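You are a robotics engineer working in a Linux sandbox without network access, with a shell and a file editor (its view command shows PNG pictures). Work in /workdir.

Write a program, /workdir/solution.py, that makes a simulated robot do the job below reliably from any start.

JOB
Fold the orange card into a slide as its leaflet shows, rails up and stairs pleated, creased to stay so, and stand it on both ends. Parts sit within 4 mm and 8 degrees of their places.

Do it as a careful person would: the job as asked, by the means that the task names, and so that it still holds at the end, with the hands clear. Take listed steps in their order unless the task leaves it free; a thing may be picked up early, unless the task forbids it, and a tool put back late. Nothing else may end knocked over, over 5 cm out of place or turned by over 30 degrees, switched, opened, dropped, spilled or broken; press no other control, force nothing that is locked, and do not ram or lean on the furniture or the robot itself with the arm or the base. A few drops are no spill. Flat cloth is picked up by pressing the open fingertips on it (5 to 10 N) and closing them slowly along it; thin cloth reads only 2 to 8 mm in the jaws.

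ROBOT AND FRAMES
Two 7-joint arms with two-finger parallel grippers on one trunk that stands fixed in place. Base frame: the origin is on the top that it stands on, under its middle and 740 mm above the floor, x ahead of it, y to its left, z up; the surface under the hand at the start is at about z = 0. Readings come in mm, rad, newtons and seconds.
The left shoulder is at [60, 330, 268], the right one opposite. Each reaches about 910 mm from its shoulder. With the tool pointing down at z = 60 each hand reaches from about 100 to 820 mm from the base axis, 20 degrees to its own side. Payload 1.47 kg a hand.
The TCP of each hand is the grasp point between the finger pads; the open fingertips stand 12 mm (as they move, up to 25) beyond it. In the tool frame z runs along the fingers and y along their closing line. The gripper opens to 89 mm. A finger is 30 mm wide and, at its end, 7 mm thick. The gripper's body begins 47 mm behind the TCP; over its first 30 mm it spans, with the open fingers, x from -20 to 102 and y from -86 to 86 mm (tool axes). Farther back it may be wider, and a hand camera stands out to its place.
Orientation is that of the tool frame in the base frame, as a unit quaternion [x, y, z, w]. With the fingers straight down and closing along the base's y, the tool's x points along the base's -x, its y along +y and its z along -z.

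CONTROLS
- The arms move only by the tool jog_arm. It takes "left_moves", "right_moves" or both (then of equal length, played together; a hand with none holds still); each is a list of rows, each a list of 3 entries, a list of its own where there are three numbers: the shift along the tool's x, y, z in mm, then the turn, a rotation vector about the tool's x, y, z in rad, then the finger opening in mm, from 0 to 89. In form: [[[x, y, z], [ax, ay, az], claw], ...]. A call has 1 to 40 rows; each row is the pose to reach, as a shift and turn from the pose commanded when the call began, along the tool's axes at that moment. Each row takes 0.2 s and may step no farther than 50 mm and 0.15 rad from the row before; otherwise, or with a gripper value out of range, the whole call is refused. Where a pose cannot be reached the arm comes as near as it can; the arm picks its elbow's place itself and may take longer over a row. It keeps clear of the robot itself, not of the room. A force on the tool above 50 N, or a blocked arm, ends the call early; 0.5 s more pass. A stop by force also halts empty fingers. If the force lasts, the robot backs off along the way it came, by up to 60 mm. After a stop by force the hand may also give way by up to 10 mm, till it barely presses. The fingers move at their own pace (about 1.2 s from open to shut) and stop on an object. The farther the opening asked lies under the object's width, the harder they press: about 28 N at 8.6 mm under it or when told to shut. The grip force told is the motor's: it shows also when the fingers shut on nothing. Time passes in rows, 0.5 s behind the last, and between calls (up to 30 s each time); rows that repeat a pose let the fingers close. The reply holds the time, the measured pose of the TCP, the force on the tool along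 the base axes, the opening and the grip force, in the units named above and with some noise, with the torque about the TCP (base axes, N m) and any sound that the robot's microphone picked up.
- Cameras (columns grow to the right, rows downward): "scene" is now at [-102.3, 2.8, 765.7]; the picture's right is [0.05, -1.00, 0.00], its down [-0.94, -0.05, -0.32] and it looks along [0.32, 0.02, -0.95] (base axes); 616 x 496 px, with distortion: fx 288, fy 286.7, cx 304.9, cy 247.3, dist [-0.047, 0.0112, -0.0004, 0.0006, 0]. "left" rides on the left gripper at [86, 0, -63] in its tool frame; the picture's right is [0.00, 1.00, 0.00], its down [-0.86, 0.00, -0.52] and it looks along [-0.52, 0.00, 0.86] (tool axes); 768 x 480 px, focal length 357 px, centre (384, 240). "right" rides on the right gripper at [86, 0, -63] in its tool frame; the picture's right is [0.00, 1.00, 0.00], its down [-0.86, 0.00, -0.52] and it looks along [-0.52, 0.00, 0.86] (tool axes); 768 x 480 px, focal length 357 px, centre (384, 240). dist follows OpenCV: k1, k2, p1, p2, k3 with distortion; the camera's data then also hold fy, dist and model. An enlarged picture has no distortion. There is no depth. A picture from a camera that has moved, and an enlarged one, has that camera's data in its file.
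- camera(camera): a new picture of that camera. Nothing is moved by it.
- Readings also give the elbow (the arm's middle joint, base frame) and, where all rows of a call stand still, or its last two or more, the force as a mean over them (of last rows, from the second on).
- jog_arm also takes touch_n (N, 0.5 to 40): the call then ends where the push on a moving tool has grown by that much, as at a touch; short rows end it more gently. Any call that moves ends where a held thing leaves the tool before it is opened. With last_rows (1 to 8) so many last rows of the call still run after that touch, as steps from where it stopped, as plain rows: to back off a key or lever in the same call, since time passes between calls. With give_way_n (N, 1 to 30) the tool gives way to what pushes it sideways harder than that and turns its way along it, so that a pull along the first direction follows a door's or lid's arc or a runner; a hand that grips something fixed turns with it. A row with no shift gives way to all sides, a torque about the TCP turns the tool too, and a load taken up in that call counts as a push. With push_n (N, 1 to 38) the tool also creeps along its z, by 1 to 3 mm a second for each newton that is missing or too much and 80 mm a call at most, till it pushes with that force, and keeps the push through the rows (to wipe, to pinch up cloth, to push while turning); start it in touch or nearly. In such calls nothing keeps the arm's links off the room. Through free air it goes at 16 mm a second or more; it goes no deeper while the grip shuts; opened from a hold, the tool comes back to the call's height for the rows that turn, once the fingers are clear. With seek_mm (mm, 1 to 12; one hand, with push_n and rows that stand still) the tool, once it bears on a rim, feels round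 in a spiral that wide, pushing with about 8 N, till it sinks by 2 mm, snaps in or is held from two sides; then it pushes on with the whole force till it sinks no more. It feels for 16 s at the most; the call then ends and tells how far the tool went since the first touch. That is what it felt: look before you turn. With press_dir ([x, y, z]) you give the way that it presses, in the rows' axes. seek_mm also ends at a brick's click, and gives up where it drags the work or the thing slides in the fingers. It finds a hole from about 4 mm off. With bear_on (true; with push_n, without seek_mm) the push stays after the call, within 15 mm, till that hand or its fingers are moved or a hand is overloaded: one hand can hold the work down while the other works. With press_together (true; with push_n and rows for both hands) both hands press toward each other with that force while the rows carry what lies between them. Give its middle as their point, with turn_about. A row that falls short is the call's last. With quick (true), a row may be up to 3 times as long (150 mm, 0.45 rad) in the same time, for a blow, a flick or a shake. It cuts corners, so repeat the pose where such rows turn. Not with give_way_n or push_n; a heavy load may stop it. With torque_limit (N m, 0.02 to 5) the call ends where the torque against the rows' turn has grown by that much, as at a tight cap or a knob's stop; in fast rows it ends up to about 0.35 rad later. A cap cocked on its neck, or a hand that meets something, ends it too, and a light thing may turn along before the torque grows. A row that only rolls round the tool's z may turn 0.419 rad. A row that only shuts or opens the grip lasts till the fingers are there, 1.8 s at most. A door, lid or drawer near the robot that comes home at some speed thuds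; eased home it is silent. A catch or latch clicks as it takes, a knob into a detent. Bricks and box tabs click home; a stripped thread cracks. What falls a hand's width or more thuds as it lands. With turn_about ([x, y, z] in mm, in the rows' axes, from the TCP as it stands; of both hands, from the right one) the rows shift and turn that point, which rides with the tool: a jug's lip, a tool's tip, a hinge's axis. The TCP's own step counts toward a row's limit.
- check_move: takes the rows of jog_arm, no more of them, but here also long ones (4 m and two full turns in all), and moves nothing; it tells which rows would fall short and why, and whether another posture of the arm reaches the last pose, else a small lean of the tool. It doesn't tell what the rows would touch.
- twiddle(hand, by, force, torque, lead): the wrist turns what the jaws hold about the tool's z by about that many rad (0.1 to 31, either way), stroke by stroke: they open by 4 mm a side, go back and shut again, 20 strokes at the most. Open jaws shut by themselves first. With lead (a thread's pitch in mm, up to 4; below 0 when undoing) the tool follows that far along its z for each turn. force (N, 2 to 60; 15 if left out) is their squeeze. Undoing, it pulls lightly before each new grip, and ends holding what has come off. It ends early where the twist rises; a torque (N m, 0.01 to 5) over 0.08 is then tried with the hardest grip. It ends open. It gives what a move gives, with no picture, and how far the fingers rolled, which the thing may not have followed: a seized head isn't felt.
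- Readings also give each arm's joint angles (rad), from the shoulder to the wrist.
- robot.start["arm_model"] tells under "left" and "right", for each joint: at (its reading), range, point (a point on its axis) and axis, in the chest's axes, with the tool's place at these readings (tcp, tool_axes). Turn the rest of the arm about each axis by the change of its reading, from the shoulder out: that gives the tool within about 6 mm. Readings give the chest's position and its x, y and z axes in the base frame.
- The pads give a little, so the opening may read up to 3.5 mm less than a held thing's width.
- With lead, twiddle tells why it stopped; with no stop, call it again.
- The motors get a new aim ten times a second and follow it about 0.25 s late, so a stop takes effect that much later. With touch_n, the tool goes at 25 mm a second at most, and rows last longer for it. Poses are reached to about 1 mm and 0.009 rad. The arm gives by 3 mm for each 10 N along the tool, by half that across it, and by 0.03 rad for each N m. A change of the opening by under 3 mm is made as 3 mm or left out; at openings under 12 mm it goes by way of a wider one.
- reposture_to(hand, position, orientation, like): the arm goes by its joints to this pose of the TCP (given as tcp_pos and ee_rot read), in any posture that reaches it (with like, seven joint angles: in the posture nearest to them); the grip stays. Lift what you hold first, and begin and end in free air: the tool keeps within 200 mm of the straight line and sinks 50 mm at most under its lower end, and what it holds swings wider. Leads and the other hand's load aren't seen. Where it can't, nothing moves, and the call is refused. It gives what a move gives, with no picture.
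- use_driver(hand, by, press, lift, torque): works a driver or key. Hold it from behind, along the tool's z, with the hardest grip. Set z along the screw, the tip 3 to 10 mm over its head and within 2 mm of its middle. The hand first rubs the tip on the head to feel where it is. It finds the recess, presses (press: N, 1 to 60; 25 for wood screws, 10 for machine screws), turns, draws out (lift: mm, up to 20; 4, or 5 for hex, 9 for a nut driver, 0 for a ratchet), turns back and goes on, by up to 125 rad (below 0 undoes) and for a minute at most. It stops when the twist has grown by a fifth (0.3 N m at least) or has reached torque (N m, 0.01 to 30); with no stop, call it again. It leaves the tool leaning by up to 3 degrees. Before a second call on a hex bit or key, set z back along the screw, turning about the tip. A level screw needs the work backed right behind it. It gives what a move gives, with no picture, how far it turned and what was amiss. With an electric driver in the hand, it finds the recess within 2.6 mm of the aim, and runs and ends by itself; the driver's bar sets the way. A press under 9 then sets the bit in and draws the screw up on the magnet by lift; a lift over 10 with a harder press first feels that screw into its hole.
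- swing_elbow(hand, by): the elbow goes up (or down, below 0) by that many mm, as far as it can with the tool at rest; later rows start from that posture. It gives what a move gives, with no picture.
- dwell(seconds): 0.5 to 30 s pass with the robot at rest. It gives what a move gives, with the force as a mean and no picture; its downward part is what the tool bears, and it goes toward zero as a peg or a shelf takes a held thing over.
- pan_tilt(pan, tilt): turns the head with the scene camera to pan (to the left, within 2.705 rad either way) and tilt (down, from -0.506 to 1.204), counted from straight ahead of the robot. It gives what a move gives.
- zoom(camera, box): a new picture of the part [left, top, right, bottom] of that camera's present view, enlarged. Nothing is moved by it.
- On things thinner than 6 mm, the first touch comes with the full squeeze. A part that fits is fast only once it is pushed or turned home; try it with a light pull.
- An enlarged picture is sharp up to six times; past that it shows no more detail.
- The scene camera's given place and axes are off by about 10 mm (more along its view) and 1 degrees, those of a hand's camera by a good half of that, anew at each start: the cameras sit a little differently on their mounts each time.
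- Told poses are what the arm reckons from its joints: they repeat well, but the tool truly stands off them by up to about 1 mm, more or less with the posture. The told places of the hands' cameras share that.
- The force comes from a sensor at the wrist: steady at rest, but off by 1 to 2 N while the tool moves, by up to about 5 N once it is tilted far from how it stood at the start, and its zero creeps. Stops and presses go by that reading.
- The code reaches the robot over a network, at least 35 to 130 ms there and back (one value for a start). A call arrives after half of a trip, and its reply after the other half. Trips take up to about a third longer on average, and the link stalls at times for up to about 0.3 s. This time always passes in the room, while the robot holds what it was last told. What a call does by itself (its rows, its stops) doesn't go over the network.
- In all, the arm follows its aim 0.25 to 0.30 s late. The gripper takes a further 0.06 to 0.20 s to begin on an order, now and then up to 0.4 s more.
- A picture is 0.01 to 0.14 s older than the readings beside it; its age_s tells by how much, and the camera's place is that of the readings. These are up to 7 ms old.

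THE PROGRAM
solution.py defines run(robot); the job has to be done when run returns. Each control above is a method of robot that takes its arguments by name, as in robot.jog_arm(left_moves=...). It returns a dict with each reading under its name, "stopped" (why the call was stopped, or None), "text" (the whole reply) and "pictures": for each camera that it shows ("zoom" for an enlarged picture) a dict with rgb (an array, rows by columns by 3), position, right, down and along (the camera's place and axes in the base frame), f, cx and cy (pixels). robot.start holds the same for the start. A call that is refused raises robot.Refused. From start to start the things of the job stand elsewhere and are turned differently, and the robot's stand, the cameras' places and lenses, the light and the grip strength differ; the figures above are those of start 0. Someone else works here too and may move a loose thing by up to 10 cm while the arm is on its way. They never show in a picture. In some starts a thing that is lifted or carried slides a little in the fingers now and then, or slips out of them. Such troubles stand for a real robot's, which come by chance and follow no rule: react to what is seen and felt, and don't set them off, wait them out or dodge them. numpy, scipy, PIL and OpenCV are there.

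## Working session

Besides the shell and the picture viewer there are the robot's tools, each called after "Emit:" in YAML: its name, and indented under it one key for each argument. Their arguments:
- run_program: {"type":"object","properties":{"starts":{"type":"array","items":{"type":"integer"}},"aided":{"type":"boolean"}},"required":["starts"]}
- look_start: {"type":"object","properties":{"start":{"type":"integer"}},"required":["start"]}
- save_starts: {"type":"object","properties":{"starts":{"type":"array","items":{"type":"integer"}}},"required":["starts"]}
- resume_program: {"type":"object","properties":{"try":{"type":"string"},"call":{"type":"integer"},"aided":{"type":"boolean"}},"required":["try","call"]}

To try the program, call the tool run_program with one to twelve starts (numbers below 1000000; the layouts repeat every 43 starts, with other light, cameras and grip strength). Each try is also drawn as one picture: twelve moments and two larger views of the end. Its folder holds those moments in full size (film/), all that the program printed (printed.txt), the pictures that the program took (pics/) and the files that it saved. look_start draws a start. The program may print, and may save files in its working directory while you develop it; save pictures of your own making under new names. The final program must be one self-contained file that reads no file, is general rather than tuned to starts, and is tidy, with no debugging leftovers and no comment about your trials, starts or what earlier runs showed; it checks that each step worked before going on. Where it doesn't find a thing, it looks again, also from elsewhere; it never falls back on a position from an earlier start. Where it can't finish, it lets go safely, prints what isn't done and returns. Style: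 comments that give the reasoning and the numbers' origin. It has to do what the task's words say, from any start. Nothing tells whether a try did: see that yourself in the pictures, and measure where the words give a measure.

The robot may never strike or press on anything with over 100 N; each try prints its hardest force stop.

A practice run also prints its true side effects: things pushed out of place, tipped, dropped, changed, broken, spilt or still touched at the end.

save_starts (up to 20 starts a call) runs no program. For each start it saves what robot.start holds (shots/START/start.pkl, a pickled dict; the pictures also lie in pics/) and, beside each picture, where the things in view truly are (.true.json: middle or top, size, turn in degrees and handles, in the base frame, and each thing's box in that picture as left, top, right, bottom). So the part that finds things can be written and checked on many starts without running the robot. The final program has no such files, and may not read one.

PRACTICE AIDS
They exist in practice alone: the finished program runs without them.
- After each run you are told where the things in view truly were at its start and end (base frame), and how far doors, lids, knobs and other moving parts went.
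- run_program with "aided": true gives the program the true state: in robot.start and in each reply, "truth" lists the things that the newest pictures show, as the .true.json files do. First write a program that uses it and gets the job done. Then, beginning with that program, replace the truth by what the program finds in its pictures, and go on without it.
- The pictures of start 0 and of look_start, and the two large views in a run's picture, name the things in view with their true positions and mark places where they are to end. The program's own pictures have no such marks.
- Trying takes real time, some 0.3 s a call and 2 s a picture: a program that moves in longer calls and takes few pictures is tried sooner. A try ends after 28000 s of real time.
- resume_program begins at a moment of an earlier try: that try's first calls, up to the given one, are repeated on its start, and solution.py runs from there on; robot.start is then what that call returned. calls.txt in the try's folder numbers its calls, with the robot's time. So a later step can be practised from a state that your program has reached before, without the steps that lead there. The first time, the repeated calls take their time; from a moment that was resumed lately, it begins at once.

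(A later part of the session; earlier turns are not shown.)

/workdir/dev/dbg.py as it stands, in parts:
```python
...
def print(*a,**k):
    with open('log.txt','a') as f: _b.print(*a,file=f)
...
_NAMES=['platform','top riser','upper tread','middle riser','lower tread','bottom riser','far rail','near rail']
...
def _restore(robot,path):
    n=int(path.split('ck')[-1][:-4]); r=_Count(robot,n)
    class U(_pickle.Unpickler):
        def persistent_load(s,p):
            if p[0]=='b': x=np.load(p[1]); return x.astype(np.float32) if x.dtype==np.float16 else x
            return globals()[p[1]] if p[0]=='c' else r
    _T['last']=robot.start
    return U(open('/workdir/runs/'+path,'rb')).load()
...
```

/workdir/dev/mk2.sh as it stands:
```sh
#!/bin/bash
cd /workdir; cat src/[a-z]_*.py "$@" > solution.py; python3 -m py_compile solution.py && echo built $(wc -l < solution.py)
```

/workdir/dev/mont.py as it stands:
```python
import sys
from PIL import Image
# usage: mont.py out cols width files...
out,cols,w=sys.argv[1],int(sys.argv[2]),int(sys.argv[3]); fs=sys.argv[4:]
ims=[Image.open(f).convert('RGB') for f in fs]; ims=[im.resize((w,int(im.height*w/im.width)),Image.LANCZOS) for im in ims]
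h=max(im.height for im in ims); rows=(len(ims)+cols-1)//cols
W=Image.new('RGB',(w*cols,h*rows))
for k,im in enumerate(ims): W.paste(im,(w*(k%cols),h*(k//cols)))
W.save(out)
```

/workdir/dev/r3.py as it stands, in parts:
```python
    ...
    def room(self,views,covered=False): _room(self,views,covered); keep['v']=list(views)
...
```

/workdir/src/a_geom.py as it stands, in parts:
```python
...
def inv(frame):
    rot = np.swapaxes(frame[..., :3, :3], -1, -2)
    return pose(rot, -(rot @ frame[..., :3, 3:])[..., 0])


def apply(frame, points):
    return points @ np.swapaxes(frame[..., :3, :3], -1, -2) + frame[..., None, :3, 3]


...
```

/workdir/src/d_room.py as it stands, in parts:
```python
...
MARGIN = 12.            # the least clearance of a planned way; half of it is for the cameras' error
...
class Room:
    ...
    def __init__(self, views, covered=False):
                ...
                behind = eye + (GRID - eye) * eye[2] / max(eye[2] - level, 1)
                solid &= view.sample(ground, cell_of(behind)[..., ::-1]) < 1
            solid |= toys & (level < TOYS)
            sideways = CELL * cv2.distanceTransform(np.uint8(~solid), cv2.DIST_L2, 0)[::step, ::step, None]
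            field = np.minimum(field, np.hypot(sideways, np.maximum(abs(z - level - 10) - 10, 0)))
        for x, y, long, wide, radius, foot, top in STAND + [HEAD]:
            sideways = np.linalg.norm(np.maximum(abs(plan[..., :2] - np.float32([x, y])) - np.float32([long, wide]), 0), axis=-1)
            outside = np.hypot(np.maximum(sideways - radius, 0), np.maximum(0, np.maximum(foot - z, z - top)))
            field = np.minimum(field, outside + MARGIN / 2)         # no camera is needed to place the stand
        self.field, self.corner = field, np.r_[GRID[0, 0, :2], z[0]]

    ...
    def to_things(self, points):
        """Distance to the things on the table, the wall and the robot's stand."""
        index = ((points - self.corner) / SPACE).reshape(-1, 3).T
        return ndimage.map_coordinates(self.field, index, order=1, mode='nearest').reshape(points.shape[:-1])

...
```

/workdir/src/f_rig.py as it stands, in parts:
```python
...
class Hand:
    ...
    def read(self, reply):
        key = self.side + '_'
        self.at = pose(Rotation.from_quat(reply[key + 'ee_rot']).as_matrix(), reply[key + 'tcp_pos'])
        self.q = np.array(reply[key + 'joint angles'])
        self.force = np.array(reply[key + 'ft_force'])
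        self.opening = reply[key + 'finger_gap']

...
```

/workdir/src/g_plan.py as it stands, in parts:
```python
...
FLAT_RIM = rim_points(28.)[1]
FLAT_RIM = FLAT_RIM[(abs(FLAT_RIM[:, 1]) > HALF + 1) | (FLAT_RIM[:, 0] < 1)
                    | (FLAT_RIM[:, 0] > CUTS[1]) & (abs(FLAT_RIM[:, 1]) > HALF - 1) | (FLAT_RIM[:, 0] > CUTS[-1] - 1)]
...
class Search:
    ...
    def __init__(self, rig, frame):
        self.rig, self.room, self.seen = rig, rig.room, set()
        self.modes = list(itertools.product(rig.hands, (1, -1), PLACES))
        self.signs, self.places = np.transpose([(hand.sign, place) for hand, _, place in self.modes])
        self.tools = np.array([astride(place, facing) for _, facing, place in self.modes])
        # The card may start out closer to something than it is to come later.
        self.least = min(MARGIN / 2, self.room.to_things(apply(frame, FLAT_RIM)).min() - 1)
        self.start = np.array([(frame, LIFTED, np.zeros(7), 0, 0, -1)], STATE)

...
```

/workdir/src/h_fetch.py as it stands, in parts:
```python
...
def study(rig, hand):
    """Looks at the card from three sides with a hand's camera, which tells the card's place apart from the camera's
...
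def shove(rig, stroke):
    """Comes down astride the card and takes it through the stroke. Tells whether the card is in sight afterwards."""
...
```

```bash
cd /workdir
for s in 6 9 14 16; do echo == $s; grep -A6 '> stand' runs/056_start$s/log.txt | cut -c1-150; done; echo; grep -v 'chute err' runs/056_start24/log.txt | grep -v '^>' | head -24 | cut -c1-130; tail -12 runs/056_start30/log.txt | cut -c1-150;  tail -12 runs/056_start4/log.txt | cut -c1-150
```

```text
== 6
> stand [] t771 call 380
   stopped: stopped (left hand): the held thing left the tool; the commanded pose is now the measured one
Traceback (most recent call last):
  File "solution.py", line 1649, in run
    pass_to_setter(rig,st); stand(rig); print('DONE',_T['last']['time_s'])
  File "solution.py", line 1494, in stand
== 9
> stand [] t677 call 327
 fit26 t682 n1 match 0.99 moved [-0.   0.1 -0.5] [-0.2 -0.1  0.2] chute err [ 1.  -0.4 -0.7] end err [ 0.9  0.  -0.2]
     folds [-47.7 -85.4  88.3 -82.8  87.4 -82.6  89.9  89.3] true [-47.8, -85.5, 89.0, -84.2, 88.7, -83.4, 90.5, 89.2]
 fit27 t697 n1 match 0.92 moved [ 3.1 -2.1 -3.9] [-0.7 -0.2 -0.1] chute err [ 2.6 -0.6 -0.5] end err [ 1.   0.5 -0.4]
     folds [-43.4 -81.4  89.  -81.7  88.1 -82.7  89.9  89.3] true [-43.4, -81.3, 89.0, -82.0, 88.7, -83.3, 90.5, 89.2]
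DONE 704.3
== 14
> stand [] t637 call 302
 fit22 t650 n1 match 0.97 moved [2.5 0.1 0.3] [-0.1  0.1  0. ] chute err [-1.1 -0.3 -0.3] end err [-1.8 -0.4 -0.7]
     folds [-47.7 -84.7  89.4 -82.8  87.8 -82.7  89.8  90. ] true [-47.5, -84.7, 89.4, -83.9, 89.3, -83.4, 89.9, 87.7]
 fit23 t664 n1 match 0.93 moved [ 3.5  0.2 -0.6] [-0.2  0.1 -0.1] chute err [-0.3 -1.1  1.1] end err [-0.4 -1.7  1.1]
     folds [-44.1 -80.6  89.2 -82.2  88.1 -82.7  89.8  90. ] true [-43.6, -81.5, 89.4, -82.1, 89.3, -83.3, 89.9, 87.7]
DONE 673.4
== 16
> stand [] t785 call 366
 fit31 t810 n1 match 1.00 moved [-0.1 -2.2 -0.6] [ 0.1 -0.2 -0.1] chute err [-0.4 -0.7 -0. ] end err [ 0.1  0.3 -0.3]
     folds [-47.1 -83.6  88.9 -82.8  88.1 -82.7  94.1  87.6] true [-47.3, -83.7, 89.2, -83.6, 89.1, -83.4, 93.4, 88.3]
 fit32 t825 n1 match 0.97 moved [ 1.8  0.3 -2.5] [0.7 0.1 0.1] chute err [-0.7 -1.1 -0.6] end err [ 0.5 -0.1 -0.7]
     folds [-43.4 -80.6  88.7 -82.4  88.3 -82.9  94.1  87.6] true [-43.6, -81.3, 89.2, -82.1, 89.1, -83.3, 93.4, 88.3]
DONE 833.3

  plan cpu 0
   stroke left -1 245 n 10 from [119.8  74.8] -86 to [-121.2  -16.2] -50 over 24
  plan cpu 0
   stroke left -1 245 n 9 from [83.5 75.2] -87 to [-123.5    7.6] -55 over 27
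  plan cpu 1
   stroke left 1 210 n 15 from [112.6  59.9] -109 to [-126.5   23.9] -53 over 29
  plan cpu 1
   stroke left 1 245 n 19 from [141.3  38.6] -129 to [-121.    66.2] -57 over 25
  plan cpu 1
   stroke right 1 245 n 22 from [179.6  41.9] -140 to [-122.1   79.1] -56 over 26
  plan cpu 2
   stroke left 1 280 n 20 from [169.2  67.4] -131 to [-124.8   89. ] -55 over 28
  plan cpu 1
   stroke left 1 280 n 17 from [152.4 113.8] -118 to [-120.8  117.6] -54 over 24
  plan cpu 1
   stroke left 1 280 n 17 from [154.  136.8] -118 to [-120.1  117.5] -54 over 24
  plan cpu 1
   stroke left 1 280 n 14 from [127.9 154.5] -109 to [-117.8  133.2] -57 over 22
  plan cpu 1
   stroke left 1 335 n 14 from [120.1 171.6] -106 to [-124.7  147.1] -54 over 28
  plan cpu 1
   stroke left 1 335 n 15 from [171.2 196.4] -113 to [-119.1  167.3] -57 over 24
  plan cpu 1
   stroke left 1 335 n 12 from [104.2 218.7] -99 to [-118.2  162.3] -55 over 22
  File "solution.py", line 1144, in fetch
    survey(rig)
  File "solution.py", line 1087, in survey
    if close := study(rig, hand):
  File "solution.py", line 1060, in study
    rig.reach(hand, [spot], 89)
  File "solution.py", line 804, in reach
    self.travel(hand, [q for _, q in options[:6]])
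  File "solution.py", line 788, in travel
    raise Trouble(f'the {hand.side} arm finds no clear way')
<run_path>.Trouble: the left arm finds no clear way

Traceback (most recent call last):
  File "solution.py", line 1646, in run
    chute=Chute(rig); print([h.q for h in rig.hands],chute.stage[:3,3])
  File "solution.py", line 1240, in __init__
    rig.reach(hand, way, gap)
  File "solution.py", line 804, in reach
    self.travel(hand, [q for _, q in options[:6]])
  File "solution.py", line 788, in travel
    raise Trouble(f'the {hand.side} arm finds no clear way')
<run_path>.Trouble: the left arm finds no clear way
```

```bash
cd /workdir && sed -n 13,24p runs/056_start24/log.txt | cut -c1-140; python3 dev/mont.py /tmp/m.png 2 560 runs/056_start24/fit09.jpg runs/056_start24/fit10.jpg; ls runs/056_start24/film
```

```text
   stroke left -1 245 n 10 from [119.8  74.8] -86 to [-121.2  -16.2] -50 over 24
> shove [] t98 call 76
 fit8 t117 n1 match 1.00 moved [-1.1  3.1 -0. ] [-0.   0.2  0.1] chute err [ 2.9  0.3 -0.3] end err [ 3.7  0.8 -1. ]
 fit9 t118 n1 match 1.00 moved [ 0.2  0.8 -0. ] [-0.   0.2 -0. ] chute err [ 3.7  0.1 -0.6] end err [ 4.3  0.6 -2. ]
 fit10 t133 n1 match 0.05 moved [-12.4  10.2  -0. ] [0.  0.  4.3] chute err [-153.5  -53.2   -0. ] end err [ 6.7 15.4  0. ]
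> relocate [] t133 call 98
 fit11 t152 n3 match 0.99 moved [0.6 0.5 0. ] [ 0.  -0.  -0.3] chute err [ 0.3  0.3 -0.1] end err [-0.7 -0.4 -0.1]
  plan cpu 0
   stroke left -1 245 n 9 from [83.5 75.2] -87 to [-123.5    7.6] -55 over 27
> shove [] t152 call 112
 fit12 t166 n1 match 0.99 moved [-0.3  2.8 -0. ] [-0.   0.1  0.3] chute err [ 3.5  0.8 -0.3] end err [ 3.8  0.2 -0.8]
 fit13 t167 n1 match 1.00 moved [ 0.9  1.  -0.1] [ 0.   0.1 -0.1] chute err [ 4.5 -0.  -0.5] end err [ 4.5 -0.7 -1.5]
00_0s.png
01_68s.png
02_130s.png
03_255s.png
04_371s.png
05_448s.png
06_549s.png
07_627s.png
08_682s.png
09_737s.png
10_781s.png
11_791s.png
```

View /tmp/m.png

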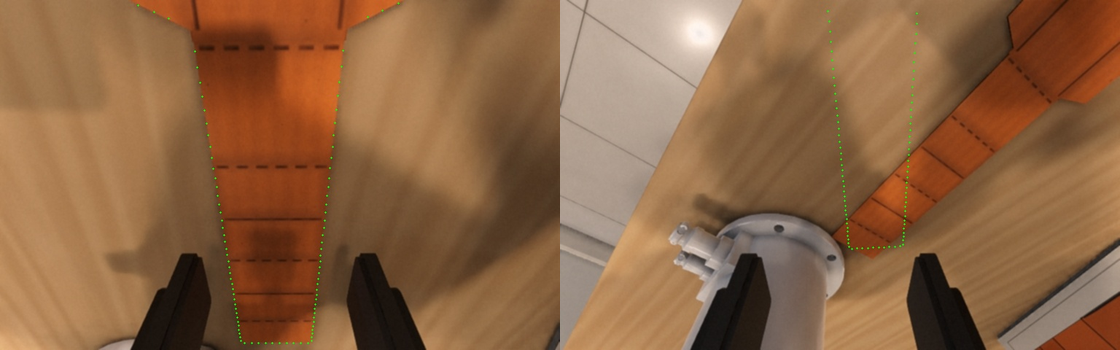

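```bash
cd /workdir && sed -n 3,12p runs/056_start24/log.txt | cut -c1-120; for s in 4 6 9 14 16; do echo == $s; grep -E -A2 '^> shove' runs/056_start$s/log.txt | grep fit | sed 's/.*chute err//' | cut -c1-20 | tr '\n' ' '; echo; grep -E 'stroke|relocate' runs/056_start$s/log.txt | cut -c1-100; done
```

```text
 fit1 t38 n3 match 0.99 moved [5.5 9.  0. ] [0.  0.  0.2] chute err [-0.2 -1.1 -0.1] end err [-1.2 -0.7 -0.2]
> study ['left'] t38 call 27
 fit2 t68 n1 match 0.99 moved [ 0.1 -0.   0. ] [0. 0. 0.] chute err [-0.2 -1.2 -0.1] end err [-1.  -0.8 -0.2]
 fit3 t68 n1 match 0.99 moved [ 0.1 -0.   0. ] [0.  0.  0.1] chute err [-0.1 -1.2 -0.1] end err [-0.9 -0.8 -0.2]
 fit4 t68 n5 match 1.00 moved [ 0.3 -0.3 -0. ] [ 0.  -0.   0.2] chute err [-0.2 -1.4 -0.1] end err [-0.3 -1.   0. ]
> study ['right'] t68 call 50
 fit5 t98 n1 match 0.99 moved [-0.  0.  0.] [ 0.  0. -0.] chute err [-0.2 -1.4 -0.1] end err [-0.3 -0.9 -0. ]
 fit6 t98 n1 match 0.99 moved [0.1 0.1 0. ] [ 0.  0. -0.] chute err [-0.1 -1.5 -0.1] end err [-0.2 -1.1 -0. ]
 fit7 t98 n5 match 1.00 moved [-0.4 -0.3 -0. ] [-0.   0.   0.1] chute err [-0.3 -1.  -0.1] end err [ 0.  -0.6 -0. ]
  plan cpu 0
== 4
 [ 0.3  1.3 -0.1] en  [-0.8  1.5 -0. ] en 
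> relocate [] t9 call 8
   stroke left -1 335 n 11 from [142.4 322. ] 11 to [193.1 664.9] -29 over 25
> relocate [] t152 call 98
   stroke left 1 171 n 3 from [151.2 567. ] -17 to [140.4 608.5] -25 over 23
== 6
 [-0.5  0.2 -0.2] en  [-0.   1.2 -0.2] en  [-0.7 -0.1 -0.1] en  [-0.6 -0.  -0.1] en  [-0.8 -0.3 -0.1] en  [-1.4  0.1 -0.1] en  [ 0.2  0.3 -0.1] en  [ 0.3  0.4 -0.1] en  [-0.4  0.1 -0.3] en  [-0.5  0.4 -0.2] en 
> relocate [] t10 call 8
   stroke left 1 335 n 24 from [180.1 192.5] -115 to [ 30.  160.6] -47 over -129
   stroke right -1 171 n 15 from [ 30.  160.6] -47 to [-117.7  138.3] -3 over 22
> relocate [] t164 call 98
   stroke left 1 280 n 13 from [ 73.  183.2] -79 to [  7.8 135.1] -35 over -108
   stroke right 1 171 n 12 from [  7.8 135.1] -35 to [-118.3  145.6] -3 over 23
   stroke left 1 210 n 7 from [ 17.7 145.3] -43 to [ 18.4 143.3] -23 over -118
   stroke left 1 171 n 12 from [ 18.4 143.3] -23 to [-117.8  125.6] -3 over 22
   stroke left -1 171 n 4 from [ 15.2 136. ] -21 to [-22.2 135.3] -9 over -75
   stroke left -1 171 n 9 from [-22.2 135.3] -9 to [-119.1  133.7] -5 over 23
   stroke left -1 171 n 9 from [-23.2 134.7] -9 to [-120.1  133.1] -5 over 24
== 9
 [ 1.2  0.9 -0.1] en  [1.  0.7 0. ] end e  [ 0.2 -1.3 -0. ] en  [ 0.3 -1.8 -0. ] en 
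> relocate [] t11 call 8
   stroke left -1 280 n 14 from [  76.4 -191.2] 73 to [ 320.  -174.3] 125 over 26
> relocate [] t177 call 117
   stroke right -1 171 n 5 from [ 253.2 -205. ] 108 to [ 316.  -229.7] 124 over 22
== 14
 [ 0.2 -0.  -0.1] en  [ 0.3 -0.1 -0.1] en 
> relocate [] t9 call 8
   stroke left -1 171 n 30 from [177.5 -91.3] 104 to [-122.  -146.1] -12 over 25
== 16
 [ 0.  -1.5 -0.2] en  [ 0.  -1.2 -0.2] en  [ 0.4 -2.1  0.2] en  [ 0.5 -1.4  0.2] en  [-0.  -0.8 -0. ] en  [-0.  -0.3 -0.1] en  [ 0.2  0.2 -0.9] en  [ 0.   0.4 -0.8] en 
> relocate [] t10 call 8
   stroke left 1 310 n 11 from [137.  172.7] -108 to [126.4 169.5] -84 over -265
   stroke right -1 210 n 7 from [126.4 169.5] -84 to [ 66.2 148.6] -60 over -212
   stroke right 1 171 n 20 from [ 66.2 148.6] -60 to [-174.2  212.7] -28 over 27
   stroke left 1 280 n 36 from [104.5 166. ] -85 to [ 82.6 118.4] -69 over -226
   stroke left 1 171 n 10 from [ 82.6 118.4] -69 to [108.7 241.3] -77 over -249
   stroke left -1 171 n 14 from [108.7 241.3] -77 to [-171.8  190. ] -25 over 25
   stroke left 1 171 n 27 from [ 88.4 123.9] -75 to [-172.1  214.3] -31 over 25
   stroke right -1 335 n 4 from [-148.8  195.1] -30 to [-170.  141.] -18 over 24
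```

```bash
cd /workdir && python3 - <<'E'
s=open('src/d_room.py').read()
s=s.replace("field = np.minimum(field, outside + MARGIN / 2)         # no camera is needed to place the stand","field = np.minimum(field, outside + np.minimum(outside, MARGIN / 2))    # no camera is needed to place the stand")
open('src/d_room.py','w').write(s)
s=open('src/g_plan.py').read()
s=s.replace("self.least = min(MARGIN / 2, self.room.to_things(apply(frame, FLAT_RIM)).min() - 1)","self.least = np.clip(self.room.to_things(apply(frame, FLAT_RIM)).min() - 1, 1, MARGIN / 2)")
open('src/g_plan.py','w').write(s)
E
grep -E '^ fit(9|10|11)' runs/056_start9/log.txt runs/056_start6/log.txt runs/056_start4/log.txt | cut -c1-150; python3 dev/mont.py /tmp/m.png 3 420 runs/056_start9/fit10.jpg runs/056_start6/fit10.jpg runs/056_start4/fit10.jpg
```

```text
runs/056_start9/log.txt: fit9 t160 n1 match 1.00 moved [-0.2  0.1  0. ] [-0. -0.  0.] chute err [1.  0.7 0. ] end err [ 0.5  0.4 -0.1]
runs/056_start9/log.txt: fit10 t177 n1 match 1.00 moved [11.7 69.3  0. ] [  0.    0.  -16.5] chute err [ 2.9  1.5 -0.1] end err [0.9 1.  0.3]
runs/056_start9/log.txt: fit11 t194 n3 match 1.00 moved [-1.3  0.4  0. ] [-0.1 -0.  -0.3] chute err [-0.2  0.2 -0.1] end err [-0.3  0.3 -0.1]
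runs/056_start6/log.txt: fit9 t141 n1 match 0.95 moved [-1.1  0.  -0. ] [-0.  0.  0.] chute err [-0.   1.2 -0.2] end err [ 1.1  1.2 -0.2]
runs/056_start6/log.txt: fit10 t164 n1 match 0.87 moved [13.  46.2 -0.1] [  0.   -0.  -31.6] chute err [-0.7 -0.5 -0.1] end err [1.8 0.2 0.4]
runs/056_start6/log.txt: fit11 t186 n3 match 0.99 moved [2.  4.4 0. ] [ 0.   0.  -1.3] chute err [-0.2 -0.4 -0.1] end err [ 0.  -0.1 -0.1]
runs/056_start4/log.txt: fit9 t137 n1 match 1.00 moved [-0.2 -0.4  0. ] [ 0. -0.  0.] chute err [-0.4 -0.8 -0.1] end err [ 0.2 -0.6 -0.1]
runs/056_start4/log.txt: fit10 t152 n1 match 0.06 moved [ 1.5 -0.7  0. ] [-0.  -0.   0.5] chute err [34.8 81.3 -0.4] end err [15.4 34.9 -1.5]
runs/056_start4/log.txt: fit11 t172 n3 match 0.97 moved [-3.  -7.4  0. ] [0.  0.  1.2] chute err [-1.2 -0.  -0.1] end err [-0.8  0.9 -0.1]
```

View /tmp/m.png

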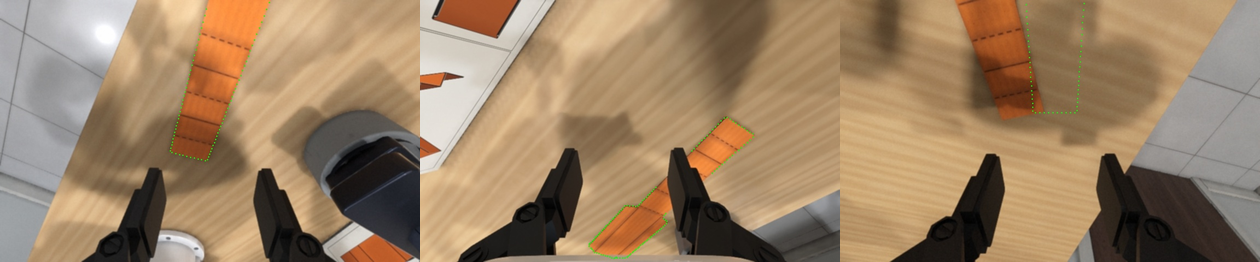

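```bash
cd /workdir && grep '^> shove' runs/056_start9/log.txt; cat > dev/r4.py <<'E'
@_guard
def run(robot):
    rig,stroke=_restore(robot,'056_start9/'+CK); hand=stroke.hand
    old=rig.play
    def play(h,poses,gap=None,**o):
        if 'push_n' not in o: return old(h,poses,gap,**o)
        print('start z',h.at[2,3],h.aim[2,3],h.opening,len(poses))
        for i in range(0,len(poses),EVERY):
            s=old(h,poses[i:i+EVERY],gap,**(o if PUSH else {})); r=rig.robot.camera(camera=h.side)
            t={th['name'].replace('orange card slide ',''):th for th in (r['truth']['things'] if isinstance(r['truth'],dict) else r['truth'])}
            P=[apply(inv(h.at),np.array([t[n]['centre']],float))[0] for n in _NAMES[:6] if n in t]
            d=P[-1]-P[0] if len(P)>1 else np.ones(3)
            print(i,'z %.1f'%h.at[2,3],'gap',h.opening,'F',h.force,'yaw %.1f'%np.degrees(np.arctan(d[1]/d[0])),'last',P[-1] if P else '',s)
        return ''
    rig.play=play; shove(rig,stroke)
CK='ck93.pkl'; EVERY=5; PUSH=True
E
c=$(grep -m1 '^> shove' runs/056_start9/log.txt | sed 's/.*call //'); sed -i "s/ck93/ck$c/" dev/r4.py; dev/mk2.sh dev/dbg.py dev/r4.py; echo $c
```

```text
> shove [] t142 call 97
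> shove [] t194 call 129
built 1657
97
```

Emit:
resume_program:
  try: "056_start9"
  call: 97
  aided: true

```text
start 9: the program ran to its end; ended at 178 s after 35 calls; force stops 0; side effects: none; picture: runs/057_start9/film.png
truly, at the start (base frame, mm): orange card slide middle [100.0, -115.0, 1.0], turned 73.0 degrees; orange card slide lower tread middle [166.0, 97.0, 1.0], turned to -0.0 degrees (shut 94.0, open 0.0); orange card slide middle riser middle [158.0, 70.0, 1.0], turned to -0.0 degrees (shut -94.0, open 0.0); orange card slide bottom riser middle [175.0, 124.0, 1.0], turned to -0.0 degrees (shut -94.0, open 0.0); orange card slide upper tread middle [150.0, 44.0, 1.0], turned to -0.0 degrees (shut 94.0, open 0.0); orange card slide top riser middle [141.0, 17.0, 1.0], turned to -0.0 degrees (shut -94.0, open 0.0); orange card slide platform middle [131.0, -17.0, 1.0], turned to -0.0 degrees (shut -42.0, open 0.0)
truly, at the end (base frame, mm): orange card slide middle [224.0, -131.0, 1.0], turned 107.0 degrees; orange card slide middle riser middle [168.0, 54.0, 1.0], turned to -0.0 degrees (shut -94.0, open 0.0); orange card slide lower tread middle [159.0, 81.0, 1.0], turned to 0.0 degrees (shut 94.0, open 0.0); orange card slide upper tread middle [176.0, 27.0, 1.0], turned to -0.0 degrees (shut 94.0, open 0.0); orange card slide bottom riser middle [151.0, 108.0, 1.0], turned to 0.0 degrees (shut -94.0, open 0.0); orange card slide top riser middle [184.0, 1.0, 1.0], turned to 0.0 degrees (shut -94.0, open 0.0); orange card slide platform middle [194.0, -34.0, 1.0], turned to -0.0 degrees (shut -42.0, open 0.0); orange card slide far rail middle [193.0, -140.0, 1.0], turned to -0.0 degrees (shut 92.0, open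 0.0); orange card slide near rail middle [255.0, -121.0, 1.0], turned to 0.0 degrees (shut 92.0, open 0.0); slide leaflet middle [-200.0, -67.0, 133.0], turned 102.0 degrees
truly, parts that move: orange card slide lower tread turns from 94 (shut) to 0 (open) degrees: -0 at the start, -0 to -0 on the way, 0 at the end; orange card slide middle riser turns from -94 (shut) to 0 (open) degrees: -0 at the start, -0 to 0.1 on the way, -0 at the end; orange card slide bottom riser turns from -94 (shut) to 0 (open) degrees: -0 at the start, -0 to -0 on the way, 0 at the end; orange card slide upper tread turns from 94 (shut) to 0 (open) degrees: -0 at the start, -0 to -0 on the way, -0 at the end; orange card slide top riser turns from -94 (shut) to 0 (open) degrees: -0 at the start, -0 to -0 on the way, 0 at the end; orange card slide platform turns from -42 (shut) to 0 (open) degrees: -0 at the start, -0 to -0 on the way, -0 at the end; orange card slide near rail turns from 92 (shut) to 0 (open) degrees: 0 at the start, 0 to 0 on the way, 0 at the end; orange card slide far rail turns from 92 (shut) to 0 (open) degrees: 0 at the start, 0 to 0 on the way, -0 at the end
```

```bash
cd /workdir && cat $(ls -d runs/* | tail -1)/log.txt | cut -c1-150
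```

```text
> shove [] t142 call 97
 fit1 t154 n1 match 1.00 moved [ 0.7 -0.3  0. ] [ 0.  -0.   0.1] chute err [ 0.8  0.7 -0.1] end err [ 0.4  0.3 -0.2]
 fit2 t156 n1 match 1.00 moved [ 0.  -0.4  0. ] [-0. -0.  0.] chute err [1.1 0.6 0. ] end err [ 0.5  0.3 -0.1]
start z 24.4 24.073068830920903 49.9 40
0 z 22.6 gap 50.4 F [-1.7 -0.7  4.1] yaw 4.3 last [-49.   -3.7  21.6] 
5 z 23.2 gap 50.4 F [-2.  -0.4  3.9] yaw 4.1 last [-48.   -3.1  22.3] 
10 z 23.4 gap 50.4 F [-1.9  0.   4.1] yaw 6.1 last [-48.9  -4.5  22.3] 
15 z 24.3 gap 49.9 F [-0.3  0.4  3.8] yaw 7.7 last [-49.3  -7.3  23.2] 
20 z 24.5 gap 50.4 F [ 0.9 -0.5  3.8] yaw 8.9 last [-48.7  -8.7  23.4] 
25 z 24.6 gap 49.9 F [-0.6 -0.3  3.4] yaw 10.9 last [-48.5 -12.3  23.6] 
30 z 24.8 gap 50.4 F [ 0.5 -0.1  3.2] yaw 14.5 last [-48.3 -15.2  23.6] 
35 z 24.7 gap 50.4 F [ 0.6 -0.5  3.2] yaw 18.0 last [-47.8 -20.7  23.6] 
 fit3 t178 n1 match 1.00 moved [14.1 76.   0. ] [  0.   -0.  -17.5] chute err [ 3.6  1.9 -0.7] end err [ 1.7  1.4 -1.6]
```

```bash
cd /workdir; ls; wc -l src/*.py
```

```text
__pycache__
dev
pics
runs
shots
solution.py
src
start0
  103 src/a_geom.py
   50 src/b_card.py
  114 src/c_arm.py
  103 src/d_room.py
  219 src/e_view.py
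  228 src/f_rig.py
  181 src/g_plan.py
  164 src/h_fetch.py
  268 src/i_fold.py
   84 src/j_stand.py
 1514 total
```

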